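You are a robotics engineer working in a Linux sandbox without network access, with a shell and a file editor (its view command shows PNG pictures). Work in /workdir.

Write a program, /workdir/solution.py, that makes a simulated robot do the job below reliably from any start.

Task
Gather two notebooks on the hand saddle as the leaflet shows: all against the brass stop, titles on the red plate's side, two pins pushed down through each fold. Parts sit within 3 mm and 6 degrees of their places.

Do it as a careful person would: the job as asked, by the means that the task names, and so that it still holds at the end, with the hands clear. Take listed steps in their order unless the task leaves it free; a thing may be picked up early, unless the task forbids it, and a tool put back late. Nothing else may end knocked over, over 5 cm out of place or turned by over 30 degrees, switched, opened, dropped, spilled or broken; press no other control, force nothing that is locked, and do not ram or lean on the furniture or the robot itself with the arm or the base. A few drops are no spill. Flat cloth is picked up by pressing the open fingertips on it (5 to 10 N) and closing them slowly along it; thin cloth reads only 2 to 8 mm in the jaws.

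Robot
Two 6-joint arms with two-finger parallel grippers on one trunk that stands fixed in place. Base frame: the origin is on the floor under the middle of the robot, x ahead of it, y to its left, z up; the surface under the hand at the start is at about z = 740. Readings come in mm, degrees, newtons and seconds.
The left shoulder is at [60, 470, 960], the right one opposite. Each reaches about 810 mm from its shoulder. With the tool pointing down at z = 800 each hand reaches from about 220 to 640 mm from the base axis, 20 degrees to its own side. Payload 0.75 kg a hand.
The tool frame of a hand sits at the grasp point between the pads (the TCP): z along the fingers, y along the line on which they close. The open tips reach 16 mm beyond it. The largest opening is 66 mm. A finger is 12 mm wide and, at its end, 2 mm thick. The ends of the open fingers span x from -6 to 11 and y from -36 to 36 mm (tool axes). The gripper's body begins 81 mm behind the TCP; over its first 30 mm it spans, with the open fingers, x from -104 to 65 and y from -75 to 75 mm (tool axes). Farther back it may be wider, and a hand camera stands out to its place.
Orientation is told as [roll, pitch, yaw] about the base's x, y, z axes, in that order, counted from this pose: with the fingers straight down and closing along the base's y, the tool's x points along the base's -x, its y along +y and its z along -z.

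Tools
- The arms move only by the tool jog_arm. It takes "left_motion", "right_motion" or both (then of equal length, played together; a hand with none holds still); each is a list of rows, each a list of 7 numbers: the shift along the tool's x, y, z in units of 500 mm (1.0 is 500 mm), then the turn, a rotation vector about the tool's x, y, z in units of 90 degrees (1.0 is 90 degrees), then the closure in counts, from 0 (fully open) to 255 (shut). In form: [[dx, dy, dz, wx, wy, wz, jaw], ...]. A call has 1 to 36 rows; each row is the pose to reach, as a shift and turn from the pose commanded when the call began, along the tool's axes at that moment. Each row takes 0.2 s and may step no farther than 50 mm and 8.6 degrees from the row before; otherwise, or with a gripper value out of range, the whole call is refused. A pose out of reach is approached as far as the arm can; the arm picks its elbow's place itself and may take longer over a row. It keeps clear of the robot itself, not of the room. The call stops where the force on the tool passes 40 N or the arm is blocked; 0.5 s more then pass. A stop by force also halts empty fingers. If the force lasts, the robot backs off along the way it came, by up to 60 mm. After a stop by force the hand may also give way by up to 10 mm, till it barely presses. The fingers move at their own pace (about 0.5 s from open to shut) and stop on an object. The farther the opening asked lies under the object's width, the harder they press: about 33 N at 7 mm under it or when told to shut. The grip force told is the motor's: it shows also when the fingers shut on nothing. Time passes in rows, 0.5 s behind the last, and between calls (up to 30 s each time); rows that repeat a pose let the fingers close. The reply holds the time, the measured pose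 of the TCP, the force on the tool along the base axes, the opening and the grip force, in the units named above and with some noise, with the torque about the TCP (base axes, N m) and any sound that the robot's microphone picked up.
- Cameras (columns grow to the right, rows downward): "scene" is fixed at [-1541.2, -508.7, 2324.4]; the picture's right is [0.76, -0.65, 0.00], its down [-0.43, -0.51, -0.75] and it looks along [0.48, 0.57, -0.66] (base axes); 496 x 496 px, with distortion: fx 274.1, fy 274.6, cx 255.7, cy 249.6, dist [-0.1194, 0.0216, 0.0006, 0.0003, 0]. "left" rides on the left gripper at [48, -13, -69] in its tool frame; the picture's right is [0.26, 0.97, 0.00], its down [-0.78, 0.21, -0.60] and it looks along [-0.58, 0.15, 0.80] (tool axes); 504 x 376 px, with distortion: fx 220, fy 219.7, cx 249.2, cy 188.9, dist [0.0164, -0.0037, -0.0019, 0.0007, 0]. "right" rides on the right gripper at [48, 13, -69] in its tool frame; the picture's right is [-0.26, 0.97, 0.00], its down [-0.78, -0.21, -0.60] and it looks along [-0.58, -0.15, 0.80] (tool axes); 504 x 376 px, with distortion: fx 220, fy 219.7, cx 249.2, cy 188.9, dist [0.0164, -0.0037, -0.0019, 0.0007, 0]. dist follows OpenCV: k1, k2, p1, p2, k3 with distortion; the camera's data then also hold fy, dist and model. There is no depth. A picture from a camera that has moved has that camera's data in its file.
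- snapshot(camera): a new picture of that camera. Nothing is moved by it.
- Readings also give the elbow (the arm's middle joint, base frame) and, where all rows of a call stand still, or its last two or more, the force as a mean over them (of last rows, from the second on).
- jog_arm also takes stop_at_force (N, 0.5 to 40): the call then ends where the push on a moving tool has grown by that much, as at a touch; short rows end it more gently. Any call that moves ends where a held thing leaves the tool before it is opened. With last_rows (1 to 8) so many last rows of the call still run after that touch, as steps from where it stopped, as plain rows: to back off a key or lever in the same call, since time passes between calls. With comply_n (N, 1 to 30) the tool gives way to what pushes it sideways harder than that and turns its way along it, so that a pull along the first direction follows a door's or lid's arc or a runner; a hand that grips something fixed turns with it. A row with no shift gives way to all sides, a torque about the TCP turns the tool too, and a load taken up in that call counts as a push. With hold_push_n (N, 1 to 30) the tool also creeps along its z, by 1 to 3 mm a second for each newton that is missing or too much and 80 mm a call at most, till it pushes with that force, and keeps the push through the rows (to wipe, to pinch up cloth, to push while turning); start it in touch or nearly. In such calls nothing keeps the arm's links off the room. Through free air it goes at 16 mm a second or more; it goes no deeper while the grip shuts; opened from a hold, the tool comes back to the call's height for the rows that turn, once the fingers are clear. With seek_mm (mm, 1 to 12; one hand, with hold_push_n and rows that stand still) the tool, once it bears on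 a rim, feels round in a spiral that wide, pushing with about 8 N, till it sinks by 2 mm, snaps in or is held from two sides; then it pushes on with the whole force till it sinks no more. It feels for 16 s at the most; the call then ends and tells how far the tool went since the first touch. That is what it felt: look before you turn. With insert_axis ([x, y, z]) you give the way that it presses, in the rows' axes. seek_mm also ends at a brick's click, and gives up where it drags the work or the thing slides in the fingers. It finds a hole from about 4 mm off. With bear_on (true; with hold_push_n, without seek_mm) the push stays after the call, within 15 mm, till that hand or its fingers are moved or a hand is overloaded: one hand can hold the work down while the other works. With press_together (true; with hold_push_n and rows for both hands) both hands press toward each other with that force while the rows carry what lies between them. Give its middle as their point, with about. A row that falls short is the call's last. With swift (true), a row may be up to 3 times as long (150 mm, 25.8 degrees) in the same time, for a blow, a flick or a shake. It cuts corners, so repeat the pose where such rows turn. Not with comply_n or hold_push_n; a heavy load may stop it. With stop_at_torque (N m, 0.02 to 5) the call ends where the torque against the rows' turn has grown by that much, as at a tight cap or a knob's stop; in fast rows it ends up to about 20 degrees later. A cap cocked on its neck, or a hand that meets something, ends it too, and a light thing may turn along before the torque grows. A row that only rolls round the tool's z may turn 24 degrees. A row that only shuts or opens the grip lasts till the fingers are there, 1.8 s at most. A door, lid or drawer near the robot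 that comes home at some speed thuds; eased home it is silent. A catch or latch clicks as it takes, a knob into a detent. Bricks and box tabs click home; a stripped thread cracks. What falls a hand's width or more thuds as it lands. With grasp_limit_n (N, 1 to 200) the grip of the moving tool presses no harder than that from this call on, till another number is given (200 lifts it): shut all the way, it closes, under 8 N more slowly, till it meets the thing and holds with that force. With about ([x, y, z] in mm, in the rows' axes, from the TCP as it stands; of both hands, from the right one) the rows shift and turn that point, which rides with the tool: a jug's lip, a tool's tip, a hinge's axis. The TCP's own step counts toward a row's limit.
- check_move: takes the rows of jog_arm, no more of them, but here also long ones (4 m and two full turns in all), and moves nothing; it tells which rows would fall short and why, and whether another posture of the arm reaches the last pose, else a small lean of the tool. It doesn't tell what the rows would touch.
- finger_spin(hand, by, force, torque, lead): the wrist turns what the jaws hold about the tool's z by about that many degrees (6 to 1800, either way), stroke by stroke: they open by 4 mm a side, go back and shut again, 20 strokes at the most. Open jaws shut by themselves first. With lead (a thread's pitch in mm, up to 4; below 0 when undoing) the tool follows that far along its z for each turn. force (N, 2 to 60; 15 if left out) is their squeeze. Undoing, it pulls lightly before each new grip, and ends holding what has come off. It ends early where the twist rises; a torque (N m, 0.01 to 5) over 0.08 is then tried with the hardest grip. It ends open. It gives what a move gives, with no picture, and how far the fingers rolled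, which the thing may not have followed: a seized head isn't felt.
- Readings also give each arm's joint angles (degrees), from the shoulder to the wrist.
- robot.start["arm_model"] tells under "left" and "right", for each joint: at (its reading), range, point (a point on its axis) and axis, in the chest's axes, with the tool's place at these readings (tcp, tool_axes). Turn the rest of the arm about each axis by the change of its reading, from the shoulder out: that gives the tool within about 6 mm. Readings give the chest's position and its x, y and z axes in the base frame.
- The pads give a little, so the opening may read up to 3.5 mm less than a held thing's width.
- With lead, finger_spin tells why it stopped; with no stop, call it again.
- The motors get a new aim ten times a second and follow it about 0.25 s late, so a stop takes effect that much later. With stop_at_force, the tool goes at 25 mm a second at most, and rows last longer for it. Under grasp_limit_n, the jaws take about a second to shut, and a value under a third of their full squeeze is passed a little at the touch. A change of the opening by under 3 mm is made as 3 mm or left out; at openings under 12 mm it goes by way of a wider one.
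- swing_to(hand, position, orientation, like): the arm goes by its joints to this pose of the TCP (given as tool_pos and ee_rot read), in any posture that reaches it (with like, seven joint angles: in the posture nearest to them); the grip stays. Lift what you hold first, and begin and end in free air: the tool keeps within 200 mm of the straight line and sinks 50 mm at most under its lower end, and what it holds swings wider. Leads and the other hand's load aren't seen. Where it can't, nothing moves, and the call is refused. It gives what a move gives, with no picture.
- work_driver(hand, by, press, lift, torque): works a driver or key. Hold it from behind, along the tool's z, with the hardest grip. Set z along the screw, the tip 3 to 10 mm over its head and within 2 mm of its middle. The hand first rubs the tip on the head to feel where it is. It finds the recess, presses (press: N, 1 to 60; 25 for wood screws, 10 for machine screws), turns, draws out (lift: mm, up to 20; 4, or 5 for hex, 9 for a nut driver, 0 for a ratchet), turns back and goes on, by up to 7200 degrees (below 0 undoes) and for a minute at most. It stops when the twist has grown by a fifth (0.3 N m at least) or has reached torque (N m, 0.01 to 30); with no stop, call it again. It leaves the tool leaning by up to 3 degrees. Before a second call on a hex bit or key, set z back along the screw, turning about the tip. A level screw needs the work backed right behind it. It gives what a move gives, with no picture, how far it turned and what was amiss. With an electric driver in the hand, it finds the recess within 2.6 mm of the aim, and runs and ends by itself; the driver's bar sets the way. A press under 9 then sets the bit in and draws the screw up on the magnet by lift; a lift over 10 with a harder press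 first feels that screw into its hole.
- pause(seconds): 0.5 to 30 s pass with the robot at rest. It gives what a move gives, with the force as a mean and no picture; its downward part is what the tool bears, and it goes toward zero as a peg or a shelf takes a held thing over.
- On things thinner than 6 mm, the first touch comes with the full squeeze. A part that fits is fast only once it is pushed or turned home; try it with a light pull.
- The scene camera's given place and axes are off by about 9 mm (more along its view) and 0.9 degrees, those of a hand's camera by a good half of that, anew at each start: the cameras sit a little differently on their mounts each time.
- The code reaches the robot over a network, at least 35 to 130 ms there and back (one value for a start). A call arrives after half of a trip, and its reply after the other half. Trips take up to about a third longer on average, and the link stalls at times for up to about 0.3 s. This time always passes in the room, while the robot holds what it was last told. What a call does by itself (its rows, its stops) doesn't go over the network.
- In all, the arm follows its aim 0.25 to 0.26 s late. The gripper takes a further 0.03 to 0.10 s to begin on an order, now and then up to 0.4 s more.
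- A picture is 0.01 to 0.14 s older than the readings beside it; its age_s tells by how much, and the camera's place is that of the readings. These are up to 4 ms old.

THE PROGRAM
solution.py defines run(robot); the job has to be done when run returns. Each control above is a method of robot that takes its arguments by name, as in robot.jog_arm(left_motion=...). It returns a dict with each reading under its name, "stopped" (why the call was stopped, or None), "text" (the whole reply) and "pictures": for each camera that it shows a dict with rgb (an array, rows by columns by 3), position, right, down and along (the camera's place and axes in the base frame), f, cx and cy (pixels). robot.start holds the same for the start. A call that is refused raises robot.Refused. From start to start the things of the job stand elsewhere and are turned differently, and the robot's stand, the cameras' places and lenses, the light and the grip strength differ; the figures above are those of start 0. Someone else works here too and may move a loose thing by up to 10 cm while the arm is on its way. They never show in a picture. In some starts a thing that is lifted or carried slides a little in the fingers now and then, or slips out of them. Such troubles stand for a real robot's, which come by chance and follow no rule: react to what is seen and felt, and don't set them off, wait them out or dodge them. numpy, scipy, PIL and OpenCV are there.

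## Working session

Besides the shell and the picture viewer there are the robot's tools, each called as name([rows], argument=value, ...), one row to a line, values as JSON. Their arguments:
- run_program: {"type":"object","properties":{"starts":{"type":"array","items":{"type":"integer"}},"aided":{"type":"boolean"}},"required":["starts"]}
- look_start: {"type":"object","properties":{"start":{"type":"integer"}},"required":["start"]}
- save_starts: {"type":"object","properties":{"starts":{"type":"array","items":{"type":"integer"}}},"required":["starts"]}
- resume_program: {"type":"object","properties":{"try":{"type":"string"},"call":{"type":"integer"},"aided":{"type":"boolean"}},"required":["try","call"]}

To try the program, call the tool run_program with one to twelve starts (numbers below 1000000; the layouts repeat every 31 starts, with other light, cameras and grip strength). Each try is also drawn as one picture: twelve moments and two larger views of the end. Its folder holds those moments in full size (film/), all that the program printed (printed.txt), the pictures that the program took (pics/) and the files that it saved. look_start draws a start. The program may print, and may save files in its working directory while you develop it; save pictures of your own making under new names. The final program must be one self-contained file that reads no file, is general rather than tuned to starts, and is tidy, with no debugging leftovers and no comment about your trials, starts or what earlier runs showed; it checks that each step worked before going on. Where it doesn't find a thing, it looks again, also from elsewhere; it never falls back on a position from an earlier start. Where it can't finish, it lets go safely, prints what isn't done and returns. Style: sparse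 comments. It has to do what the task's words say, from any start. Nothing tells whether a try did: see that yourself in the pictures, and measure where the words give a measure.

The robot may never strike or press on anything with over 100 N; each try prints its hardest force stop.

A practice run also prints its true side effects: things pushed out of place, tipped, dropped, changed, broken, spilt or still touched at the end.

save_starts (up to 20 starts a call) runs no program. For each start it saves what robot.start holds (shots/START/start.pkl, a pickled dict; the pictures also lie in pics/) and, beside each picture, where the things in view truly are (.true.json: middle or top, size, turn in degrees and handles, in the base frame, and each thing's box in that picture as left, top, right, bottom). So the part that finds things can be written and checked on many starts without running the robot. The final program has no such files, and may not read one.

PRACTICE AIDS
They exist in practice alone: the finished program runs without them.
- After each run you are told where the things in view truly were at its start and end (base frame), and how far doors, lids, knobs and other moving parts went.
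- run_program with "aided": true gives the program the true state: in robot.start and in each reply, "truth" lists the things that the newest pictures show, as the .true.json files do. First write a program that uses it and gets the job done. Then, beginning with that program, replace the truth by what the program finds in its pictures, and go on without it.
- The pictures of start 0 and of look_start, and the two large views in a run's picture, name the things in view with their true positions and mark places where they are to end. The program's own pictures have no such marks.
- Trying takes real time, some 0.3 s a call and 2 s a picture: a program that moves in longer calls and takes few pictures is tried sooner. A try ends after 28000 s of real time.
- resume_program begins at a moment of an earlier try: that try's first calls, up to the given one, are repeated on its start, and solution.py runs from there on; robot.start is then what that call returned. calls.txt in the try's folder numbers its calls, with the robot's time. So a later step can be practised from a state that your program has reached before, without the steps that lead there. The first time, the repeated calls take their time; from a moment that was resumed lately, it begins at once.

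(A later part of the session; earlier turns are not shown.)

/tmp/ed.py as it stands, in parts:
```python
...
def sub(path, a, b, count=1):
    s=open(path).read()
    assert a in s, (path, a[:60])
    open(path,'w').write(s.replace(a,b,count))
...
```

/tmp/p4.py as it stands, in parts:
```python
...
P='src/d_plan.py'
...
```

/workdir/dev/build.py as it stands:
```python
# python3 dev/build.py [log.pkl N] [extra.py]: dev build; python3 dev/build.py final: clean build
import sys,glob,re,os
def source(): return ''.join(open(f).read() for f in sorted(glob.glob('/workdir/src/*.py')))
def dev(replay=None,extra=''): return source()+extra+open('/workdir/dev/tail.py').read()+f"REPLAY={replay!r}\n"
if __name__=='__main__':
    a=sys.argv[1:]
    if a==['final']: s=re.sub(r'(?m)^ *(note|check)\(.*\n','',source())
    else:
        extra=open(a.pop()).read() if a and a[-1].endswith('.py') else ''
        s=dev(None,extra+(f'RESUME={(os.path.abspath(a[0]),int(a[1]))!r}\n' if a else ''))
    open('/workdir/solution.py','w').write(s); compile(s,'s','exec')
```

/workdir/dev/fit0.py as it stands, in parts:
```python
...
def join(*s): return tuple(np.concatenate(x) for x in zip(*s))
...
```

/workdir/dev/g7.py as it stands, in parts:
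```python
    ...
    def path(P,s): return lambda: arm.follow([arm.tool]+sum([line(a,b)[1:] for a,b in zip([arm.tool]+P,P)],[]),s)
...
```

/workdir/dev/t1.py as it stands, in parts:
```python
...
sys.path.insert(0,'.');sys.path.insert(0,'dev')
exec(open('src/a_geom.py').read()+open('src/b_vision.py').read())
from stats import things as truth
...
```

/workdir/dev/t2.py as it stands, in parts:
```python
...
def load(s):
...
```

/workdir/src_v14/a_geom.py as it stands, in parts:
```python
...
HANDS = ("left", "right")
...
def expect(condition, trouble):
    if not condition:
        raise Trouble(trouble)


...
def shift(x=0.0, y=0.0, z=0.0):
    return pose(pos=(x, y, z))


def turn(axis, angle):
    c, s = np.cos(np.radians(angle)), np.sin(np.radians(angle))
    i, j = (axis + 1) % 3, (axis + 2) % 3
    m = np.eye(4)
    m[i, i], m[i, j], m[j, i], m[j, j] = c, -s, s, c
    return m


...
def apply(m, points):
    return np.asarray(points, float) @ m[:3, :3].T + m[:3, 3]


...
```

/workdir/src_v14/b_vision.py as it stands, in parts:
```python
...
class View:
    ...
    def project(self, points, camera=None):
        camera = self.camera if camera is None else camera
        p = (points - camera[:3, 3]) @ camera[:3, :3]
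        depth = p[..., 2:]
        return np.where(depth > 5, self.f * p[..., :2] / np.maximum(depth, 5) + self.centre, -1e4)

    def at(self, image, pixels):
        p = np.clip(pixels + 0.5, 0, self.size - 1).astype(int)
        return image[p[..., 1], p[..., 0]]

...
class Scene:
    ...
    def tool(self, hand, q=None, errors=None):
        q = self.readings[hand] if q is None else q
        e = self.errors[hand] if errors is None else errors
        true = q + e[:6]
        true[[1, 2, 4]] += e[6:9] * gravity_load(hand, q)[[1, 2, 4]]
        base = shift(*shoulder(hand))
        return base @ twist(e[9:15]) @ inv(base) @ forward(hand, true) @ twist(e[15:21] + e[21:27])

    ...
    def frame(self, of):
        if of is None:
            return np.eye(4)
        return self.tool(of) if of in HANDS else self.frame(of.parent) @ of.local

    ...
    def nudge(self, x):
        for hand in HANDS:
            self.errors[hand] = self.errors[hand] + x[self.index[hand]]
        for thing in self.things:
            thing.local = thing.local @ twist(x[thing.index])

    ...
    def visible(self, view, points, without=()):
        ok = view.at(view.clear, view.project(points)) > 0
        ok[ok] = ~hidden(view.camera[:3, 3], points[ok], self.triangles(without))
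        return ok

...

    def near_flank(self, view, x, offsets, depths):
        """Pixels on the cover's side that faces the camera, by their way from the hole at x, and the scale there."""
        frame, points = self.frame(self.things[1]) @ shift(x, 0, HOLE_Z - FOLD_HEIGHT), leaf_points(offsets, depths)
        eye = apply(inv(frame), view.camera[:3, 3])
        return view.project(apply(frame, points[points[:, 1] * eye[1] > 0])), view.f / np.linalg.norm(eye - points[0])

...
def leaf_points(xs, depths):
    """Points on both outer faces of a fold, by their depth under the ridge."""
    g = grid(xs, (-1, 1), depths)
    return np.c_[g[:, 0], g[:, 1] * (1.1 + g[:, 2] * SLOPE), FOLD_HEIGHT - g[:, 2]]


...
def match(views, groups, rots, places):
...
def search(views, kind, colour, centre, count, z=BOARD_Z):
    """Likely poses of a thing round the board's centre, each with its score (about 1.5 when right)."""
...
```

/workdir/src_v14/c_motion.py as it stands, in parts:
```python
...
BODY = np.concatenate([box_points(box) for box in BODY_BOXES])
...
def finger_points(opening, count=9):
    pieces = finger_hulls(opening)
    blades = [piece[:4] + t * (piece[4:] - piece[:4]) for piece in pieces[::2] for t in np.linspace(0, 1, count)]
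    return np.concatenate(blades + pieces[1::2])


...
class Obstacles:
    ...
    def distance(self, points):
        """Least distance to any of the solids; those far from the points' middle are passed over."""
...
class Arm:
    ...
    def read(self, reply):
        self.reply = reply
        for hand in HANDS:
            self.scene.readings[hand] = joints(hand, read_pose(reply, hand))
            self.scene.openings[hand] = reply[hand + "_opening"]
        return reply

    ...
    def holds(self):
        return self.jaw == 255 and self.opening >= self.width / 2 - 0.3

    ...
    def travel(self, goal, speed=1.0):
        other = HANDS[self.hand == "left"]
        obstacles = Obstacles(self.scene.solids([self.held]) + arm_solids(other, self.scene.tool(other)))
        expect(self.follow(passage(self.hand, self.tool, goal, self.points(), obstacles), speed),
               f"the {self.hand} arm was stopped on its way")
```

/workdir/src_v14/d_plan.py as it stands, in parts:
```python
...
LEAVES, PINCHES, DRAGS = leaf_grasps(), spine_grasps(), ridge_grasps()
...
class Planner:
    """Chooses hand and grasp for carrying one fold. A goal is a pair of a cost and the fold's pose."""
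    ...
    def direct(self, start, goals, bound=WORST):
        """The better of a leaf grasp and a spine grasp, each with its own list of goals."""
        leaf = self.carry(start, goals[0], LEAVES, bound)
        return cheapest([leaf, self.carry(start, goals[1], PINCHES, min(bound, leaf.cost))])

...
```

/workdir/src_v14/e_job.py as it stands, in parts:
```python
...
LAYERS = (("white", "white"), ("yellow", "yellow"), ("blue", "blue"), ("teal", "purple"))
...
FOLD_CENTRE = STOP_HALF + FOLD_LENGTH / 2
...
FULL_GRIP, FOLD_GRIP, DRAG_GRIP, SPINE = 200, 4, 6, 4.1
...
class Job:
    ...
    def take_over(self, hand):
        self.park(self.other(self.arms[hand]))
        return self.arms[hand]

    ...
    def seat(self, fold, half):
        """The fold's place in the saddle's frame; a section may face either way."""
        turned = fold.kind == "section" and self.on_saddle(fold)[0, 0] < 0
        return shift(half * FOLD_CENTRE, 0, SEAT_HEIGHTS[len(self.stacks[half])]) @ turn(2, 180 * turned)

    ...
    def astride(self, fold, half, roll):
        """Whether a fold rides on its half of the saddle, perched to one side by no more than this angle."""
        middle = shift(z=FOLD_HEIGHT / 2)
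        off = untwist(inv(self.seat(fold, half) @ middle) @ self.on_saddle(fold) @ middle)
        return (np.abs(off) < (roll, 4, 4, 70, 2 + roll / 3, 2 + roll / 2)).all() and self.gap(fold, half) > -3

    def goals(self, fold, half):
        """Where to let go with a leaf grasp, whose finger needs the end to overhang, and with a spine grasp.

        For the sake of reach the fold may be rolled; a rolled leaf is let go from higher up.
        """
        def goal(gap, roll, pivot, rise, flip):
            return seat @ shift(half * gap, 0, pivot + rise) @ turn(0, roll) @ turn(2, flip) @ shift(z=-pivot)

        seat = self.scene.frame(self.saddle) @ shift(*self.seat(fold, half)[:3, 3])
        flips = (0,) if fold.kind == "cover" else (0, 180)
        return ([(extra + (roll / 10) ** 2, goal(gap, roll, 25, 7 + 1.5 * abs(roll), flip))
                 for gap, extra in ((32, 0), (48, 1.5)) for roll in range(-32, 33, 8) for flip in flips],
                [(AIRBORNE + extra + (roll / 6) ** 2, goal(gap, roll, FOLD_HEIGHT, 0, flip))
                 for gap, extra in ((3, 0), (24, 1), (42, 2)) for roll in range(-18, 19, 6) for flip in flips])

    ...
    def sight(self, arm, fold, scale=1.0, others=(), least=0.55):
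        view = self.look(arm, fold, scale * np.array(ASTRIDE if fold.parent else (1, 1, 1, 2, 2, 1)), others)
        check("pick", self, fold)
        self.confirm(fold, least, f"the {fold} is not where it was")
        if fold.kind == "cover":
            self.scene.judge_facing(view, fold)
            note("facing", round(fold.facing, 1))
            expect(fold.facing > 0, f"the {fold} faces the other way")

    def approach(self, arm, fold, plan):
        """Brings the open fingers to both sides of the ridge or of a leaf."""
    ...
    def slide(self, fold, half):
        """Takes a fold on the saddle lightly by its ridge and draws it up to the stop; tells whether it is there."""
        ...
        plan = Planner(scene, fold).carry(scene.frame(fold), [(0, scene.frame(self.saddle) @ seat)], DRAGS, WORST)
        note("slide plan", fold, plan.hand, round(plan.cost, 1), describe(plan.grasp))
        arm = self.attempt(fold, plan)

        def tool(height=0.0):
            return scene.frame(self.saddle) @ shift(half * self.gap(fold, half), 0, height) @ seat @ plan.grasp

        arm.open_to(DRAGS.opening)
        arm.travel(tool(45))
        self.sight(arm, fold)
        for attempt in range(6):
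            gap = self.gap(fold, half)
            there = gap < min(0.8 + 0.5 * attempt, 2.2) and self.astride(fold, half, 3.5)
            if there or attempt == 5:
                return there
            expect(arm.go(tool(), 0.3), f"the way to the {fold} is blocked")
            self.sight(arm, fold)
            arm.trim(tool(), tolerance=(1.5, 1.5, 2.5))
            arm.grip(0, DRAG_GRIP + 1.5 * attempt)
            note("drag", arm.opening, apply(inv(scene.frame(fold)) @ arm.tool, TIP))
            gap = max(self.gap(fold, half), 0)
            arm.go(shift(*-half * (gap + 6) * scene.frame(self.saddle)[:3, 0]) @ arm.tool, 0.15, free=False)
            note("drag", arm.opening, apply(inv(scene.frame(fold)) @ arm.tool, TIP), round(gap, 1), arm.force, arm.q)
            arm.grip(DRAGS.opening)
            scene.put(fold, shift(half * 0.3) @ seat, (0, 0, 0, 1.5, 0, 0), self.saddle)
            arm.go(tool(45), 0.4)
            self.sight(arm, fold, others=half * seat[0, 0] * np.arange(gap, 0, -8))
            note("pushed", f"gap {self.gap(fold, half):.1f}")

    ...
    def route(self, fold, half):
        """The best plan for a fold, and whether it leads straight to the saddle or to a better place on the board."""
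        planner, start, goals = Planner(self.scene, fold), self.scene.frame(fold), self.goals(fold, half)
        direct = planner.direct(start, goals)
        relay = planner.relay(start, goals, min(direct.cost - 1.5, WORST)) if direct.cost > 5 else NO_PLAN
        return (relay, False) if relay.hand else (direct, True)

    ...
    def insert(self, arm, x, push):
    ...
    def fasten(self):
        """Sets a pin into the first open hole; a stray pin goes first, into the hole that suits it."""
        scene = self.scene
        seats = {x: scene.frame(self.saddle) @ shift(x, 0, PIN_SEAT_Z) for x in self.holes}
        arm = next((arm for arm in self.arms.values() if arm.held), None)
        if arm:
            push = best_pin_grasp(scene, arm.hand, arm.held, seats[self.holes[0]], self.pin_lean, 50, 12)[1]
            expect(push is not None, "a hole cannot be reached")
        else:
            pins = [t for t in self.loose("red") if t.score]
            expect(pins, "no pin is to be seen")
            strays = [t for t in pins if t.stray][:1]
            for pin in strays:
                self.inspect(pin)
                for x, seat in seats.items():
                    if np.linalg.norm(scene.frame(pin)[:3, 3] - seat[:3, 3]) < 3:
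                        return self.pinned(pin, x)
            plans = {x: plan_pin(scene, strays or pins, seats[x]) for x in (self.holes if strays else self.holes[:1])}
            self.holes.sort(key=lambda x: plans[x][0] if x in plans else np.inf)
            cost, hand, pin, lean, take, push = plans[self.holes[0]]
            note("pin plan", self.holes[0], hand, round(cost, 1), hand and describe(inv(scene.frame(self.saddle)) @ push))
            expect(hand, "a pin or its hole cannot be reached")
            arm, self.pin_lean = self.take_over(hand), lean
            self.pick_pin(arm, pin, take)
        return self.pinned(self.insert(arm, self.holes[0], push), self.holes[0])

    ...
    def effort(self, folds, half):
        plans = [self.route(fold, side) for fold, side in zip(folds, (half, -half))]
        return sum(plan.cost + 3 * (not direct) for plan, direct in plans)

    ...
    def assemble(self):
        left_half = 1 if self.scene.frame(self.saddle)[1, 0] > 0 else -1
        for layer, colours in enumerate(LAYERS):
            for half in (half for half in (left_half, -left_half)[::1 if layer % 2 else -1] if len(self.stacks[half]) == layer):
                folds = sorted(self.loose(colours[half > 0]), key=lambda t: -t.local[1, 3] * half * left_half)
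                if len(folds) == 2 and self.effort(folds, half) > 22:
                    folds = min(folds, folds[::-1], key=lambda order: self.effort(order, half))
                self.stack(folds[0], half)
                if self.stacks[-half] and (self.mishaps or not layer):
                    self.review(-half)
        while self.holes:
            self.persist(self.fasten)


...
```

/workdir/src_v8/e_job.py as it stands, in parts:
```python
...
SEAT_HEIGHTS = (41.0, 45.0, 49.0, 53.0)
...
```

```bash
cd /workdir; export OMP_NUM_THREADS=1 OPENBLAS_NUM_THREADS=1; cat > /tmp/e4.py <<'EOF'
import sys,re; sys.path.insert(0,'dev')
from ed import sub, cut
p='src/e_job.py'
sub('src/b_vision.py','''    def near_flank(self''','''    def blue_end(self, view, cover):
        """Whether the teal cover's fitted inner end is really that of the blue section, which passes for teal in shade."""
        rims = [apply(self.frame(cover), leaf_points([x], np.arange(6, 80, 4))) for x in (68.5, 67.5, 66.5, 59)]
        seen = np.all([self.visible(view, rim) for rim in rims], 0)
        tones = np.array([view.at(view.tone[..., 1], view.project(rim[seen])) for rim in rims])
        return cover.colour == "teal" and (tones[:3].max(0) - tones[3] > 9.5).sum() > 4 + seen.sum() / 8

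    def near_flank(self''')
sub(p,'''        return shift(half * FOLD_CENTRE, 0, SEAT_HEIGHTS[len(self.stacks[half])]) @ turn(2, 180 * turned)''',
'''        layer = [colours[half > 0] for colours in LAYERS].index(fold.colour)
        return shift(half * FOLD_CENTRE, 0, SEAT_HEIGHTS[layer]) @ turn(2, 180 * turned)''')
sub(p,'''        For the sake of reach the fold may be rolled; a rolled leaf is let go from higher up.
''','''        The inner end had better be past the hole of the fold below, in which it would catch.
        For the sake of reach the fold may be rolled; a rolled leaf is let go from higher up.
''')
sub(p,'((32, 0), (48, 1.5))','((27, 0), (46, 3))')
sub(p,'((3, 0), (24, 1), (42, 2))','((3, 0), (24, 1), (42, 3))')
sub(p,'''            expect(fold.facing > 0, f"the {fold} faces the other way")
''','''            expect(fold.facing > 0, f"the {fold} faces the other way")
        return view
''')
sub(p,'''        arm.travel(tool(45))
        self.sight(arm, fold)
''','''        arm.travel(tool(45))
        view = self.sight(arm, fold)
''')
sub(p,'''            there = gap < min(0.8 + 0.5 * attempt, 2.2) and self.astride(fold, half, 3.5)
''','''            there = (gap < min(0.8 + 0.5 * attempt, 2.2) and self.astride(fold, half, 3.5)
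                     and not (attempt < 4 and scene.blue_end(view, fold)))
''')
sub(p,'-half * (gap + 6) *','-half * (gap + 11) *')
sub(p,'            self.sight(arm, fold, others=half','            view = self.sight(arm, fold, others=half')
sub(p,'''        if arm:
            push =''','''        if arm:
            half = int(np.sign(self.holes[0]))
            if all(half * pin.local[0, 3] < 0 for pin in self.pins):
                with suppress(Trouble):
                    self.slide(self.stacks[half][-1], half)
                self.take_over(arm.hand)
            push =''')
sub(p,'''            expect(push is not None, "a hole cannot be reached")''','''            expect(push is not None, "a hole cannot be reached")''')
sub('src/d_plan.py','''        for hand in HANDS:
            takes = start''','''        for hand in (hand for hand in HANDS if all(thing.parent != hand for thing in self.scene.things)):
            takes = start''')
EOF
python3 /tmp/e4.py; cat > /tmp/f3.py <<'EOF'
import sys; sys.path[:0]=['.','dev']
src=open('dev/t2.py').read().split("if __name__")[0]; exec(src)
sc,job=load(2); f=[t for t in sc.things if t.colour=='white'][0]; P=Planner(sc,f); S=sc.frame(job.saddle)
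for gap in (32,29,27,25):
    G=S@shift(-74-gap,0,SEAT_HEIGHTS[0]+7); o=[]
    for k in np.argsort(LEAVES.costs)[:400]:
        if LEAVES.holds[k,0,3]<0: o.append((LEAVES.costs[k],P.all.distance(apply(G@LEAVES.holds[k],finger_points(12))),P.all.distance(apply(G@LEAVES.holds[k],BODY))-4))
    o=np.array(o); print(gap,o[:8,1].round(),o[:,1].min().round(),o[:8,2].round())
EOF
python3 /tmp/f3.py
```

```text
32 [12.0 12.0 12.0 12.0 12.0 12.0 12.0 12.0] -11.0 [ -5.0   6.0   3.0   6.0 -11.0 -10.0  12.0   8.0]
29 [9.0 9.0 9.0 9.0 9.0 9.0 9.0 9.0] -8.0 [ -5.0   5.0   2.0   6.0 -11.0  -9.0  12.0   8.0]
27 [7.0 7.0 7.0 7.0 7.0 7.0 7.0 7.0] -7.0 [ -6.0   5.0   2.0   6.0 -11.0  -9.0  12.0   7.0]
25 [5.0 5.0 5.0 5.0 5.0 5.0 5.0 5.0] -6.0 [ -6.0   5.0   2.0   6.0 -11.0  -9.0  12.0   7.0]
```

```bash
cd /workdir; python3 - <<'EOF'
import sys; sys.path.insert(0,'dev')
from ed import sub
p='src/e_job.py'
sub(p,'((27, 0), (46, 3))','((28, 0), (46, 4))')
sub(p,'if direct.cost > 5 else','if direct.cost > 6.5 else')
sub(p,'self.effort(folds, half) > 22','self.effort(folds, half) > 24')
import re,glob,collections
C=collections.Counter();E=collections.defaultdict(list)
for f in sorted(glob.glob('runs/04[5-9]_*/notes.txt')+glob.glob('runs/05*_*/notes.txt')):
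    key=None
    for l in open(f):
        m=re.match(r'\[(\d+)\] plan (\w+).*(LEAF|SPINE) along(\S+) across(\S+) off(\S+) cam',l)
        if m: key=(m[3],abs(int(m[6]))>66 if m[3]=='LEAF' else 'True' in l); C[key]+=1; at=(f[5:-10],m[1],m[2],m[4])
        elif ' plan ' in l: key=None
        elif key and 'TROUBLE' in l: E[key].append((at[0][:3]+at[0][9:],int(l[1:l.index(']')])-int(at[1]),at[2][0],re.sub(r'.*TROUBLE the \w+ \w+ ','',l.strip())[:22])); key=None
for k in C: print(k,C[k],len(E[k]),*E[k],sep=' ')
EOF
```

```text
('SPINE', False) 71 8 ('047111', 15, 'y', 'was stopped on its way') ('051125', 166, 'y', 'no hold on the yellow ') ('051138', 124, 'y', 'no hold on the yellow ') ('051147', 5, 'y', 'is not where it was') ('052138', 129, 'y', 'no hold on the yellow ') ('053138', 41, 'y', 'is not where it was') ('055131', 5, 'y', 'is not where it was') ('055133', 13, 'y', 'was stopped on its way')
('LEAF', False) 235 15 ('047112', 13, 't', 'was stopped on its way') ('047112', 13, 't', 'was stopped on its way') ('047112', 10, 't', 'has shifted in the fin') ('047112', 13, 't', 'was stopped on its way') ('047112', 13, 't', 'was stopped on its way') ('047116', 3, 'p', 'is not where it was') ('04794', 11, 'w', 'has shifted in the fin') ('051117', 20, 'w', 'did not settle on the ') ('051118', 15, 'y', 'was stopped on its way') ('051130', 13, 't', 'has shifted in the fin') ('055122', 3, 'b', 'is not where it was') ('055133', 13, 'p', 'has shifted in the fin') ('055134', 10, 'w', 'has shifted in the fin') ('055158', 14, 'w', 'has shifted in the fin') ('055158', 3, 'b', 'is not where it was')
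('LEAF', True) 42 4 ('051129', 16, 'b', 'was stopped on its way') ('055123', 13, 'y', 'was stopped on its way') ('055123', 2, 'y', 'is not where it was') ('055133', 14, 'y', 'was stopped on its way')
('SPINE', True) 2 0
```

```bash
cd /workdir; rm -rf src_v15; cp -r src src_v15; grep -H "Not done" runs/04[5-9]_*/printed.txt runs/05*_*/printed.txt | cut -c1-130; python3 dev/build.py
```

```text
runs/047_start107/printed.txt:Not done, as the white section cannot be reached. Still to place: white section, white section, yell
runs/047_start112/printed.txt:Not done, as the left arm was stopped on its way. Still to place: teal cover, red pin, red pin, red 
runs/051_start125/printed.txt:Not done, as the yellow section cannot be reached. Still to place: yellow section, yellow section, b
runs/051_start138/printed.txt:Not done, as the yellow section cannot be reached. Still to place: yellow section, yellow section, b
runs/051_start141/printed.txt:Not done, as a pin does not find its hole. Still to place: red pin, red pin, red pin, red pin
runs/052_start138/printed.txt:Not done, as the yellow section cannot be reached. Still to place: yellow section, yellow section, b
runs/053_start138/printed.txt:Not done, as 'NoneType' object has no attribute 'on_leaf'. Still to place: yellow section, blue sect
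```

run_program(starts=[169,160,161,172,173,135,136,137,139,140], aided=true)

```text
start 169: the program ran to its end; ended at 2415 s after 1760 calls; force stops 0; side effects: register pin is still touched; picture: runs/056_start169/film.png
truly, at the start (base frame, mm): gathering saddle middle [646.0, 137.0, 824.0], turned -96.0 degrees; white folded section middle [456.0, 427.0, 795.0], turned -91.0 degrees; white folded section middle [674.0, -274.0, 795.0], turned -49.0 degrees; yellow folded section middle [451.0, -43.0, 795.0], turned -91.0 degrees; yellow folded section middle [679.0, 430.0, 795.0], turned -95.0 degrees; blue folded section middle [561.0, 396.0, 795.0], turned -91.0 degrees; blue folded section middle [431.0, -268.0, 795.0], turned 121.0 degrees; teal folded cover middle [450.0, 235.0, 795.0], turned -71.0 degrees; purple folded cover middle [555.0, -184.0, 795.0], turned -91.0 degrees; red register pin middle [432.0, 131.0, 782.0], turned -91.0 degrees; red register pin middle [432.0, 81.0, 782.0], turned -91.0 degrees; red register pin middle [487.0, 130.0, 782.0], turned -91.0 degrees; red register pin middle [487.0, 80.0, 782.0], turned -91.0 degrees; gathering board middle [558.0, 106.0, 757.0], turned -91.0 degrees
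truly, at the end (base frame, mm): gathering saddle middle [655.0, 136.0, 824.0], turned -97.0 degrees; white folded section middle [664.0, 210.0, 836.0], turned -97.0 degrees; white folded section middle [643.0, 36.0, 836.0], turned 83.0 degrees; yellow folded section middle [642.0, 33.0, 840.0], turned -97.0 degrees; yellow folded section middle [667.0, 237.0, 840.0], turned 83.0 degrees; blue folded section middle [664.0, 210.0, 844.0], turned -97.0 degrees; blue folded section middle [644.0, 48.0, 844.0], turned -97.0 degrees; teal folded cover middle [664.0, 210.0, 848.0], turned -97.0 degrees; purple folded cover middle [646.0, 62.0, 848.0], turned -97.0 degrees; red register pin middle [559.0, 97.0, 954.0], turned -60.0 degrees; red register pin middle [433.0, 80.0, 782.0], turned -90.0 degrees; red register pin middle [488.0, 130.0, 782.0], turned -90.0 degrees; red register pin middle [488.0, 80.0, 782.0], turned -90.0 degrees; gathering board middle [559.0, 105.0, 757.0], turned -91.0 degrees; gathering leaflet middle [873.0, 103.0, 873.0], turned -96.0 degrees
truly, parts that move: brown mailer right inner wall turns from 90 (shut) to 0 (open) degrees: -0 at the start, -0 to -0 on the way, -0 at the end; brown mailer right outer wall turns from 90 (shut) to 0 (open) degrees: -0 at the start, -0 to -0 on the way, -0 at the end; brown mailer right front ear turns from 90 (shut) to 0 (open) degrees: -0 at the start, -0 to -0 on the way, -0 at the end; brown mailer right back ear turns from 90 (shut) to 0 (open) degrees: 0 at the start, 0 to 0 on the way, 0 at the end; brown mailer right lid wing turns from 90 (shut) to 0 (open) degrees: 0 at the start, 0 to 0 on the way, 0 at the end; brown mailer lid turns from 90 (shut) to 0 (open) degrees: -0 at the start,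 -0 to -0 on the way, -0 at the end; brown mailer right wall top turns from 90 (shut) to 0 (open) degrees: -0 at the start, -0 to -0 on the way, -0 at the end
Not done, as a pin does not find its hole. Still to place: red pin, red pin, red pin, red pin
The hands are not clear yet, as the left arm was stopped on its way.
The hands are not clear yet, as the left arm was stopped on its way.
The hands are not clear yet, as the left arm was stopped on its way.
GOOD 4 bad white[101   0  84]a0 yellow[104   0  88]a0 yellow[-102    0   88]a0 blue[89  0 92]a0

start 160: the program ran to its end; ended at 1513 s after 1045 calls; force stops 1, the hardest at 42 N; side effects: none; picture: runs/056_start160/film.png
truly, at the start (base frame, mm): gathering saddle middle [578.0, 68.0, 824.0], turned 118.0 degrees; white folded section middle [374.0, 365.0, 795.0], turned -88.0 degrees; white folded section middle [623.0, -238.0, 795.0], turned -92.0 degrees; yellow folded section middle [383.0, -79.0, 795.0], turned 85.0 degrees; yellow folded section middle [646.0, 410.0, 788.0], turned -82.0 degrees; blue folded section middle [504.0, 439.0, 795.0], turned 101.0 degrees; blue folded section middle [361.0, -316.0, 795.0], turned -70.0 degrees; teal folded cover middle [333.0, 169.0, 788.0], turned -97.0 degrees; purple folded cover middle [513.0, -348.0, 795.0], turned -60.0 degrees; red register pin middle [361.0, 68.0, 782.0], turned -88.0 degrees; red register pin middle [363.0, 18.0, 782.0], turned -88.0 degrees; red register pin middle [416.0, 70.0, 782.0], turned -88.0 degrees; red register pin middle [418.0, 20.0, 782.0], turned -88.0 degrees; gathering board middle [488.0, 48.0, 757.0], turned -88.0 degrees
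truly, at the end (base frame, mm): gathering saddle middle [578.0, 66.0, 824.0], turned 118.0 degrees; white folded section middle [543.0, 132.0, 836.0], turned -62.0 degrees; white folded section middle [613.0, 0.0, 836.0], turned -62.0 degrees; yellow folded section middle [612.0, 1.0, 840.0], turned 118.0 degrees; yellow folded section middle [543.0, 132.0, 840.0], turned 118.0 degrees; blue folded section middle [543.0, 132.0, 844.0], turned -62.0 degrees; blue folded section middle [612.0, 1.0, 844.0], turned 118.0 degrees; teal folded cover middle [612.0, 1.0, 848.0], turned 118.0 degrees; purple folded cover middle [531.0, 156.0, 848.0], turned 118.0 degrees; red register pin middle [361.0, 68.0, 782.0], turned -88.0 degrees; red register pin middle [363.0, 18.0, 782.0], turned -88.0 degrees; red register pin middle [419.0, 69.0, 782.0], turned -95.0 degrees; red register pin middle [416.0, 49.0, 758.0], turned -49.0 degrees
truly, parts that move: brown mailer right inner wall turns from 90 (shut) to 0 (open) degrees: -0 at the start, -0 to -0 on the way, -0 at the end; brown mailer right outer wall turns from 90 (shut) to 0 (open) degrees: -0 at the start, -0 to -0 on the way, -0 at the end; brown mailer right lid wing turns from 90 (shut) to 0 (open) degrees: 0 at the start, 0 to 0 on the way, 0 at the end
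Not done, as a pin does not find its hole. Still to place: red pin, red pin, red pin, red pin
GOOD 7 bad purple[102  -1  96]a0 red[ 77 139  30]a7 red[ 61 151   6]a90

start 161: the program ran to its end; ended at 947 s after 609 calls; force stops 0; side effects: none; picture: runs/056_start161/film.png
truly, at the start (base frame, mm): gathering saddle middle [599.0, 48.0, 824.0], turned -102.0 degrees; white folded section middle [416.0, 346.0, 795.0], turned -91.0 degrees; white folded section middle [633.0, -271.0, 795.0], turned -124.0 degrees; yellow folded section middle [402.0, -69.0, 795.0], turned 169.0 degrees; yellow folded section middle [628.0, 352.0, 795.0], turned -86.0 degrees; blue folded section middle [520.0, 315.0, 795.0], turned -91.0 degrees; blue folded section middle [427.0, -329.0, 795.0], turned -96.0 degrees; teal folded cover middle [405.0, 125.0, 795.0], turned -14.0 degrees; purple folded cover middle [515.0, -265.0, 795.0], turned -91.0 degrees; red register pin middle [392.0, 50.0, 782.0], turned -90.0 degrees; red register pin middle [391.0, 0.0, 782.0], turned -90.0 degrees; red register pin middle [447.0, 49.0, 782.0], turned -90.0 degrees; red register pin middle [446.0, -1.0, 782.0], turned -90.0 degrees; gathering board middle [518.0, 25.0, 757.0], turned -91.0 degrees
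truly, at the end (base frame, mm): gathering saddle middle [602.0, 48.0, 824.0], turned -103.0 degrees; white folded section middle [618.0, 120.0, 836.0], turned -103.0 degrees; white folded section middle [586.0, -25.0, 836.0], turned -103.0 degrees; yellow folded section middle [586.0, -25.0, 840.0], turned -103.0 degrees; blue folded section middle [618.0, 120.0, 844.0], turned -103.0 degrees; blue folded section middle [586.0, -25.0, 844.0], turned -103.0 degrees; teal folded cover middle [618.0, 120.0, 848.0], turned -103.0 degrees; purple folded cover middle [586.0, -25.0, 848.0], turned -103.0 degrees; red register pin middle [579.0, -59.0, 879.0], turned -132.0 degrees; red register pin middle [594.0, 9.0, 879.0], turned -143.0 degrees; red register pin middle [611.0, 86.0, 879.0], turned -44.0 degrees; red register pin middle [627.0, 154.0, 879.0], turned -94.0 degrees
truly, parts that move: brown mailer right inner wall turns from 90 (shut) to 0 (open) degrees: -0 at the start, -0 to -0 on the way, -0 at the end; brown mailer right lid wing turns from 90 (shut) to 0 (open) degrees: 0 at the start, 0 to 0 on the way, 0 at the end; brown mailer right back ear turns from 90 (shut) to 0 (open) degrees: 0 at the start, 0 to 0 on the way, 0 at the end; brown mailer right outer wall turns from 90 (shut) to 0 (open) degrees: -0 at the start, -0 to -0 on the way, -0 at the end
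GOOD 8 bad

start 172: the program ran to its end; ended at 1032 s after 670 calls; force stops 0; side effects: none; picture: runs/056_start172/film.png
truly, at the start (base frame, mm): gathering saddle middle [596.0, 67.0, 824.0], turned -87.0 degrees; white folded section middle [314.0, 260.0, 788.0], turned -81.0 degrees; white folded section middle [602.0, -293.0, 795.0], turned -102.0 degrees; yellow folded section middle [367.0, -144.0, 795.0], turned -176.0 degrees; yellow folded section middle [595.0, 411.0, 795.0], turned 7.0 degrees; blue folded section middle [456.0, 351.0, 795.0], turned 99.0 degrees; blue folded section middle [359.0, -317.0, 795.0], turned 112.0 degrees; teal folded cover middle [460.0, 186.0, 795.0], turned -98.0 degrees; purple folded cover middle [489.0, -261.0, 795.0], turned -87.0 degrees; red register pin middle [348.0, 46.0, 782.0], turned -87.0 degrees; red register pin middle [350.0, -4.0, 782.0], turned -87.0 degrees; red register pin middle [403.0, 49.0, 782.0], turned -87.0 degrees; red register pin middle [405.0, -1.0, 782.0], turned -87.0 degrees; gathering board middle [475.0, 29.0, 757.0], turned -87.0 degrees
truly, at the end (base frame, mm): gathering saddle middle [596.0, 67.0, 824.0], turned -87.0 degrees; white folded section middle [593.0, 141.0, 835.0], turned -87.0 degrees; white folded section middle [600.0, -7.0, 836.0], turned -87.0 degrees; yellow folded section middle [600.0, -8.0, 840.0], turned -87.0 degrees; yellow folded section middle [593.0, 141.0, 840.0], turned 93.0 degrees; blue folded section middle [593.0, 141.0, 844.0], turned 93.0 degrees; blue folded section middle [600.0, -8.0, 844.0], turned 93.0 degrees; teal folded cover middle [593.0, 141.0, 848.0], turned -87.0 degrees; purple folded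 cover middle [600.0, -8.0, 848.0], turned -87.0 degrees; red register pin middle [598.0, 27.0, 879.0], turned -116.0 degrees; red register pin middle [603.0, -42.0, 879.0], turned -134.0 degrees; red register pin middle [591.0, 175.0, 879.0], turned -74.0 degrees; red register pin middle [595.0, 105.0, 879.0], turned -45.0 degrees; address label middle [519.0, 705.0, 816.0], turned -90.0 degrees
truly, parts that move: brown mailer right inner wall turns from 90 (shut) to 0 (open) degrees: -0 at the start, -0 to -0 on the way, -0 at the end; brown mailer right wall top turns from 90 (shut) to 0 (open) degrees: -0 at the start, -0 to -0 on the way, -0 at the end; brown mailer right back ear turns from 90 (shut) to 0 (open) degrees: 0 at the start, 0 to 0 on the way, 0 at the end; brown mailer right outer wall turns from 90 (shut) to 0 (open) degrees: -0 at the start, -0 to -0 on the way, -0 at the end
GOOD 12 bad

start 173: the program ran to its end; ended at 1596 s after 1101 calls; force stops 0; side effects: none; picture: runs/056_start173/film.png
truly, at the start (base frame, mm): gathering saddle middle [568.0, 19.0, 824.0], turned 118.0 degrees; white folded section middle [386.0, 357.0, 795.0], turned -91.0 degrees; white folded section middle [634.0, -251.0, 788.0], turned 79.0 degrees; yellow folded section middle [378.0, -113.0, 795.0], turned -91.0 degrees; yellow folded section middle [625.0, 304.0, 795.0], turned 58.0 degrees; blue folded section middle [490.0, 325.0, 795.0], turned -91.0 degrees; blue folded section middle [375.0, -283.0, 795.0], turned -91.0 degrees; teal folded cover middle [369.0, 191.0, 795.0], turned -100.0 degrees; purple folded cover middle [476.0, -367.0, 795.0], turned 87.0 degrees; red register pin middle [360.0, 61.0, 782.0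], turned -91.0 degrees; red register pin middle [359.0, 11.0, 782.0], turned -91.0 degrees; red register pin middle [415.0, 60.0, 782.0], turned -91.0 degrees; red register pin middle [414.0, 10.0, 782.0], turned -91.0 degrees; gathering board middle [486.0, 35.0, 757.0], turned -91.0 degrees
truly, at the end (base frame, mm): gathering saddle middle [569.0, 19.0, 824.0], turned 117.0 degrees; white folded section middle [523.0, 108.0, 836.0], turned -63.0 degrees; white folded section middle [603.0, -48.0, 836.0], turned 117.0 degrees; yellow folded section middle [603.0, -47.0, 840.0], turned -63.0 degrees; yellow folded section middle [535.0, 86.0, 840.0], turned 117.0 degrees; blue folded section middle [535.0, 85.0, 844.0], turned -63.0 degrees; blue folded section middle [603.0, -47.0, 844.0], turned 117.0 degrees; teal folded cover middle [603.0, -47.0, 848.0], turned 117.0 degrees; purple folded cover middle [535.0, 85.0, 848.0], turned 117.0 degrees; red register pin middle [360.0, 61.0, 782.0], turned -91.0 degrees; red register pin middle [349.0, -29.0, 758.0], turned -25.0 degrees; red register pin middle [415.0, 60.0, 782.0], turned -91.0 degrees; red register pin middle [414.0, 10.0, 782.0], turned -91.0 degrees; address label middle [569.0, 655.0, 816.0], turned -90.0 degrees
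truly, parts that move: brown mailer right inner wall turns from 90 (shut) to 0 (open) degrees: -0 at the start, -0 to -0 on the way, -0 at the end; brown mailer right outer wall turns from 90 (shut) to 0 (open) degrees: -0 at the start, -0 to -0 on the way, -0 at the end; brown mailer right lid wing turns from 90 (shut) to 0 (open) degrees: 0 at the start, 0 to 0 on the way, 0 at the end; brown mailer front wall turns from 90 (shut) to 0 (open) degrees: 0 at the start, 0 to 0 on the way, 0 at the end; brown mailer right wall top turns from 90 (shut) to 0 (open) degrees: -0 at the start, -0 to -0 on the way, -0 at the end; brown mailer right back ear turns from 90 (shut) to 0 (open) degrees: 0 at the start, 0 to 0 on the way, 0 at the end
Not done, as a pin does not find its hole. Still to place: red pin, red pin, red pin, red pin
GOOD 4 bad white[100   1  84]a0 red[ 57 218   6]a90

start 135: the program ran to its end; ended at 1016 s after 556 calls; force stops 0; side effects: none; picture: runs/056_start135/film.png
truly, at the start (base frame, mm): gathering saddle middle [559.0, 39.0, 824.0], turned 72.0 degrees; white folded section middle [346.0, 364.0, 795.0], turned -91.0 degrees; white folded section middle [565.0, -273.0, 795.0], turned 78.0 degrees; yellow folded section middle [340.0, -106.0, 795.0], turned -91.0 degrees; yellow folded section middle [565.0, 309.0, 795.0], turned 126.0 degrees; blue folded section middle [450.0, 332.0, 795.0], turned -91.0 degrees; blue folded section middle [322.0, -315.0, 795.0], turned -119.0 degrees; teal folded cover middle [334.0, 205.0, 795.0], turned 102.0 degrees; purple folded cover middle [455.0, -252.0, 795.0], turned 86.0 degrees; red register pin middle [321.0, 68.0, 782.0], turned -91.0 degrees; red register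 pin middle [321.0, 18.0, 782.0], turned -91.0 degrees; red register pin middle [376.0, 67.0, 782.0], turned -91.0 degrees; red register pin middle [376.0, 17.0, 782.0], turned -91.0 degrees; gathering board middle [447.0, 43.0, 757.0], turned -91.0 degrees
truly, at the end (base frame, mm): gathering saddle middle [559.0, 40.0, 824.0], turned 72.0 degrees; white folded section middle [536.0, -31.0, 836.0], turned 72.0 degrees; yellow folded section middle [536.0, -31.0, 840.0], turned 72.0 degrees; blue folded section middle [536.0, -31.0, 844.0], turned 72.0 degrees; teal folded cover middle [536.0, -31.0, 848.0], turned 72.0 degrees; purple folded cover middle [581.0, 111.0, 848.0], turned 72.0 degrees; red register pin middle [527.0, -64.0, 879.0], turned -99.0 degrees; red register pin middle [547.0, 3.0, 879.0], turned -140.0 degrees; red register pin middle [570.0, 78.0, 879.0], turned -38.0 degrees; address label middle [519.0, 705.0, 816.0], turned -90.0 degrees
truly, parts that move: brown mailer right inner wall turns from 90 (shut) to 0 (open) degrees: -0 at the start, -0 to -0 on the way, -0 at the end; brown mailer right lid wing turns from 90 (shut) to 0 (open) degrees: 0 at the start, 0 to 0 on the way, 0 at the end
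GOOD 10 bad

start 136: the program ran to its end; ended at 1063 s after 653 calls; force stops 0; side effects: none; picture: runs/056_start136/film.png
truly, at the start (base frame, mm): gathering saddle middle [511.0, 60.0, 824.0], turned -89.0 degrees; white folded section middle [328.0, 403.0, 795.0], turned 135.0 degrees; white folded section middle [576.0, -210.0, 795.0], turned 18.0 degrees; yellow folded section middle [351.0, -68.0, 795.0], turned -153.0 degrees; yellow folded section middle [579.0, 435.0, 795.0], turned 178.0 degrees; blue folded section middle [556.0, 322.0, 795.0], turned -17.0 degrees; blue folded section middle [336.0, -331.0, 795.0], turned -79.0 degrees; teal folded cover middle [331.0, 249.0, 795.0], turned -155.0 degrees; purple folded cover middle [455.0, -231.0, 795.0], turned -89.0 degrees; red register pin middle [324.0, 81.0, 782.0], turned -89.0 degrees; red register pin middle [325.0, 31.0, 782.0], turned -89.0 degrees; red register pin middle [379.0, 82.0, 782.0], turned -89.0 degrees; red register pin middle [380.0, 32.0, 782.0], turned -89.0 degrees; gathering board middle [451.0, 59.0, 757.0], turned -89.0 degrees
truly, at the end (base frame, mm): gathering saddle middle [512.0, 60.0, 824.0], turned -89.0 degrees; white folded section middle [510.0, 134.0, 836.0], turned 91.0 degrees; white folded section middle [513.0, -14.0, 836.0], turned 91.0 degrees; yellow folded section middle [513.0, -14.0, 840.0], turned -89.0 degrees; yellow folded section middle [510.0, 134.0, 840.0], turned 91.0 degrees; blue folded section middle [510.0, 134.0, 844.0], turned -89.0 degrees; blue folded section middle [513.0, -14.0, 844.0], turned 91.0 degrees; teal folded cover middle [510.0, 134.0, 848.0], turned -89.0 degrees; purple folded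 cover middle [513.0, -14.0, 848.0], turned -89.0 degrees; red register pin middle [511.0, 168.0, 879.0], turned -68.0 degrees; red register pin middle [511.0, 99.0, 879.0], turned -66.0 degrees; red register pin middle [514.0, -49.0, 879.0], turned -116.0 degrees; red register pin middle [512.0, 20.0, 879.0], turned -67.0 degrees; address label middle [519.0, 705.0, 816.0], turned -90.0 degrees
truly, parts that move: brown mailer right inner wall turns from 90 (shut) to 0 (open) degrees: -0 at the start, -0 to -0 on the way, -0 at the end
GOOD 11 bad

start 137: the program ran to its end; ended at 1045 s after 582 calls; force stops 0; side effects: none; picture: runs/056_start137/film.png
truly, at the start (base frame, mm): gathering saddle middle [490.0, 19.0, 824.0], turned 100.0 degrees; white folded section middle [291.0, 376.0, 788.0], turned -94.0 degrees; white folded section middle [581.0, -369.0, 795.0], turned -178.0 degrees; yellow folded section middle [336.0, -141.0, 795.0], turned -90.0 degrees; yellow folded section middle [566.0, 256.0, 795.0], turned 174.0 degrees; blue folded section middle [514.0, 385.0, 795.0], turned -10.0 degrees; blue folded section middle [418.0, -373.0, 795.0], turned -2.0 degrees; teal folded cover middle [312.0, 208.0, 795.0], turned 91.0 degrees; purple folded cover middle [483.0, -240.0, 795.0], turned 89.0 degrees; red register pin middle [316.0, 33.0, 782.0], turned -90.0 degrees; red register pin middle [316.0, -17.0, 782.0], turned -90.0 degrees; red register pin middle [371.0, 33.0, 782.0], turned -90.0 degrees; red register pin middle [371.0, -17.0, 782.0], turned -90.0 degrees; gathering board middle [442.0, 9.0, 757.0], turned -90.0 degrees
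truly, at the end (base frame, mm): gathering saddle middle [490.0, 19.0, 824.0], turned 100.0 degrees; white folded section middle [478.0, 92.0, 836.0], turned -80.0 degrees; white folded section middle [503.0, -54.0, 836.0], turned -80.0 degrees; yellow folded section middle [503.0, -54.0, 840.0], turned -80.0 degrees; yellow folded section middle [478.0, 92.0, 840.0], turned 100.0 degrees; blue folded section middle [478.0, 93.0, 844.0], turned -80.0 degrees; blue folded section middle [503.0, -54.0, 844.0], turned -80.0 degrees; teal folded cover middle [503.0, -54.0, 848.0], turned 100.0 degrees; purple folded cover middle [478.0, 92.0, 848.0], turned 100.0 degrees; red register pin middle [509.0, -88.0, 879.0], turned -110.0 degrees; red register pin middle [484.0, 57.0, 879.0], turned -70.0 degrees; red register pin middle [497.0, -19.0, 879.0], turned -103.0 degrees; red register pin middle [472.0, 126.0, 879.0], turned -70.0 degrees; address label middle [519.0, 655.0, 816.0], turned -90.0 degrees; brown mailer right inner wall middle [404.0, 694.0, 741.0], turned to -0.0 degrees (shut 90.0, open 0.0)
truly, parts that move: brown mailer right inner wall turns from 90 (shut) to 0 (open) degrees: -0 at the start, -0 to -0 on the way, -0 at the end; brown mailer right front ear turns from 90 (shut) to 0 (open) degrees: -0 at the start, -0 to -0 on the way, -0 at the end
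GOOD 11 bad

start 139: the program ran to its end; ended at 1116 s after 662 calls; force stops 0; side effects: none; picture: runs/056_start139/film.png
truly, at the start (base frame, mm): gathering saddle middle [543.0, 41.0, 824.0], turned -109.0 degrees; white folded section middle [321.0, 342.0, 795.0], turned -90.0 degrees; white folded section middle [590.0, -347.0, 795.0], turned -165.0 degrees; yellow folded section middle [354.0, -107.0, 795.0], turned 119.0 degrees; yellow folded section middle [583.0, 382.0, 795.0], turned -162.0 degrees; blue folded section middle [426.0, 313.0, 795.0], turned -90.0 degrees; blue folded section middle [321.0, -387.0, 795.0], turned -93.0 degrees; teal folded cover middle [335.0, 143.0, 795.0], turned 141.0 degrees; purple folded cover middle [430.0, -267.0, 795.0], turned -90.0 degrees; red register pin middle [302.0, 46.0, 782.0], turned -90.0 degrees; red register pin middle [303.0, -4.0, 782.0], turned -90.0 degrees; red register pin middle [357.0, 47.0, 782.0], turned -90.0 degrees; red register pin middle [358.0, -3.0, 782.0], turned -90.0 degrees; gathering board middle [428.0, 23.0, 757.0], turned -90.0 degrees
truly, at the end (base frame, mm): gathering saddle middle [543.0, 42.0, 824.0], turned -109.0 degrees; white folded section middle [519.0, -29.0, 836.0], turned -109.0 degrees; yellow folded section middle [519.0, -29.0, 840.0], turned -109.0 degrees; blue folded section middle [567.0, 113.0, 844.0], turned -109.0 degrees; blue folded section middle [519.0, -29.0, 844.0], turned 71.0 degrees; teal folded cover middle [566.0, 112.0, 848.0], turned -109.0 degrees; purple folded cover middle [519.0, -29.0, 848.0], turned -109.0 degrees; red register pin middle [508.0, -61.0, 879.0], turned -115.0 degrees; red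 register pin middle [577.0, 145.0, 879.0], turned -38.0 degrees; red register pin middle [530.0, 5.0, 879.0], turned -138.0 degrees; red register pin middle [555.0, 79.0, 879.0], turned -47.0 degrees; address label middle [519.0, 705.0, 816.0], turned -90.0 degrees
truly, parts that move: brown mailer right inner wall turns from 90 (shut) to 0 (open) degrees: -0 at the start, -0 to -0 on the way, -0 at the end; brown mailer right wall top turns from 90 (shut) to 0 (open) degrees: -0 at the start, -0 to -0 on the way, -0 at the end; brown mailer right outer wall turns from 90 (shut) to 0 (open) degrees: -0 at the start, -0 to -0 on the way, -0 at the end; brown mailer right front ear turns from 90 (shut) to 0 (open) degrees: -0 at the start, -0 to -0 on the way, -0 at the end; brown mailer right back ear turns from 90 (shut) to 0 (open) degrees: 0 at the start, 0 to 0 on the way, 0 at the end
GOOD 11 bad

start 140: the program ran to its end; ended at 973 s after 636 calls; force stops 0; side effects: none; picture: runs/056_start140/film.png
truly, at the start (base frame, mm): gathering saddle middle [500.0, 7.0, 824.0], turned -92.0 degrees; white folded section middle [344.0, 331.0, 795.0], turned -92.0 degrees; white folded section middle [602.0, -234.0, 788.0], turned 86.0 degrees; yellow folded section middle [331.0, -139.0, 795.0], turned -92.0 degrees; yellow folded section middle [616.0, 267.0, 788.0], turned -80.0 degrees; blue folded section middle [488.0, 347.0, 795.0], turned -123.0 degrees; blue folded section middle [311.0, -399.0, 795.0], turned 57.0 degrees; teal folded cover middle [325.0, 148.0, 795.0], turned -16.0 degrees; purple folded cover middle [453.0, -333.0, 795.0], turned 65.0 degrees; red register pin middle [314.0, 36.0, 782.0], turned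 -92.0 degrees; red register pin middle [313.0, -14.0, 782.0], turned -92.0 degrees; red register pin middle [369.0, 34.0, 782.0], turned -92.0 degrees; red register pin middle [368.0, -16.0, 782.0], turned -92.0 degrees; gathering board middle [440.0, 8.0, 757.0], turned -92.0 degrees
truly, at the end (base frame, mm): gathering saddle middle [500.0, 7.0, 824.0], turned -92.0 degrees; white folded section middle [502.0, 81.0, 836.0], turned -92.0 degrees; white folded section middle [498.0, -68.0, 836.0], turned 88.0 degrees; yellow folded section middle [498.0, -68.0, 840.0], turned -92.0 degrees; yellow folded section middle [502.0, 81.0, 840.0], turned -92.0 degrees; blue folded section middle [502.0, 81.0, 844.0], turned 88.0 degrees; blue folded section middle [498.0, -68.0, 844.0], turned -92.0 degrees; teal folded cover middle [502.0, 81.0, 848.0], turned -92.0 degrees; purple folded cover middle [498.0, -68.0, 848.0], turned -92.0 degrees; red register pin middle [498.0, -103.0, 879.0], turned -114.0 degrees; red register pin middle [504.0, 115.0, 879.0], turned -72.0 degrees; red register pin middle [499.0, -33.0, 879.0], turned -111.0 degrees; red register pin middle [502.0, 46.0, 879.0], turned -52.0 degrees; address label middle [519.0, 705.0, 816.0], turned -90.0 degrees
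truly, parts that move: brown mailer right inner wall turns from 90 (shut) to 0 (open) degrees: -0 at the start, -0 to -0 on the way, -0 at the end
GOOD 11 bad
```

```bash
cd /workdir; python3 - <<'EOF'
import re,glob
for f in sorted(glob.glob('runs/056_*/notes.txt')):
    o=[];last=None
    for l in open(f):
        m=re.match(r'\[(\d+)\] (pick|left) (\w+) sup(\S+)/.*est\[\s*(\S+).*true\[\s*(\S+)',l)
        if m and m[3]!='red': last=(int(m[1]),m[3],float(m[4]),abs(float(m[5]))-74,abs(float(m[6]))-74)
        if 'slide plan' in l and last: o.append(f"| {last[1][0]}@{last[0]} a{abs(int(re.search(r'across(-?[0-9]+)',l)[1])) if 'across' in l else '-'} {last[4]:.0f}")
        if 'pushed gap' in l: o.append(f">{last[4]:.0f}"+(f"(est{last[3]:.0f}@{last[0]})" if abs(last[3]-last[4])>2.5 else ''))
    print(f[9:-10],''.join(o))
EOF
```

```text
start135 | w@39 a0 24>-0| w@71 a12 27>2>0| w@89 a0 0| y@131 a12 28>0| y@204 a0 30>1| y@215 a12 1| b@240 a0 30>1| b@270 a12 32>0| p@319 a12 31>0| t@365 a0 28>2
start136 | w@60 a0 23>0| w@109 a0 23>0| w@120 a0 0| y@148 a0 26>0| y@225 a0 27>0| y@236 a0 0>0>0>0>0>0(est3@285)| y@285 a0 0>0>0| b@326 a0 30>0| b@362 a0 24>0| t@394 a0 27>0| p@427 a0 29>0
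start137 | w@80 a0 24>0| w@115 a0 22>0| w@124 a0 0| y@148 a0 26>0| y@180 a0 26>0| b@210 a0 26>17>0| b@250 a0 27>13>0| p@352 a0 27>0| p@362 a0 0| t@408 a0 28>0
start139 | w@58 a0 21>0| w@91 a12 22>0| w@102 a0 0| y@148 a12 27>22>8>8>8>7| y@194 a12 7>6(est4@204)>6(est3@212)>6(est3@221)>0| y@276 a0 28>20(est2@286)>17>0| b@324 a0 28>1| b@362 a12 28>16>1| t@418 a12 28>-0| p@451 a0 28>1
start140 | w@40 a0 30>0| w@73 a0 23>0| w@85 a0 0>0| y@138 a0 28>0| y@189 a0 27>0| b@219 a0 28>0| b@291 a0 28>0| b@301 a0 0| t@344 a0 28>4(est1@354)>1| p@399 a0 27>4>0
start160 | w@118 a6 19>1| w@151 a0 22>1| w@162 a6 1>-0| y@270 a0 23>21>20>19>16>16| y@315 a0 16>14(est6@324)>-1| y@333 a6 -1>1| y@383 a6 20>1| b@419 a12 21>1| b@455 a0 23>-1| p@505 a0 28>25(est1@514)| t@555 a6 18>1| t@570 a- 1| t@570 a- 1| t@570 a- 1
start161 | w@39 a0 23>1| w@70 a18 27>-0| w@82 a6 -0>1| y@117 a18 30>29>28(est2@140)>5>1| y@182 a0 22>-0| b@212 a0 30>-0| b@243 a18 28>17>17>0| t@293 a18 26>1| p@395 a6 29>0| p@405 a18 0
start169 | w@75 a30 16>11(est3@86)>10>8>8>8| w@128 a30 8>6>5>4>2| w@186 a18 22>-1| w@199 a30 -1| y@353 a18 32>32>30>30>30>30| y@403 a18 30>29(est-1@414)| y@414 a30 29| y@469 a30 23>22>18>17>18>17| y@522 a30 17>15>12>10>11>10| y@568 a30 10>9>6>4>4>2| b@649 a30 31>31>30>29(est26@684)>28>26| b@703 a30 26>26>25>36>-0| b@762 a18 27>-0| t@794 a18 27>1| p@829 a30 26>35>34>28>28>6| p@885 a30 6>1| p@897 a30 1>1| p@1093 a30 1>2| p@1234 a30 2>-0>-0
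start172 | w@40 a12 24>0| w@73 a0 23>0| w@83 a12 0| y@133 a0 25>0| y@185 a12 28>0>0| b@227 a12 29>0| b@262 a0 27>0| t@297 a0 28>0| p@329 a12 30>0
start173 | w@41 a12 22>16>1| w@81 a0 23>0| w@92 a0 0>15>3| w@113 a30 3>3>1| y@218 a0 25>0| y@290 a0 20>1| b@325 a0 18>0| b@356 a0 19>0| p@405 a0 28>2>0| t@465 a6 18>-0| t@478 a- -0| t@478 a- -0| t@478 a- -0
```

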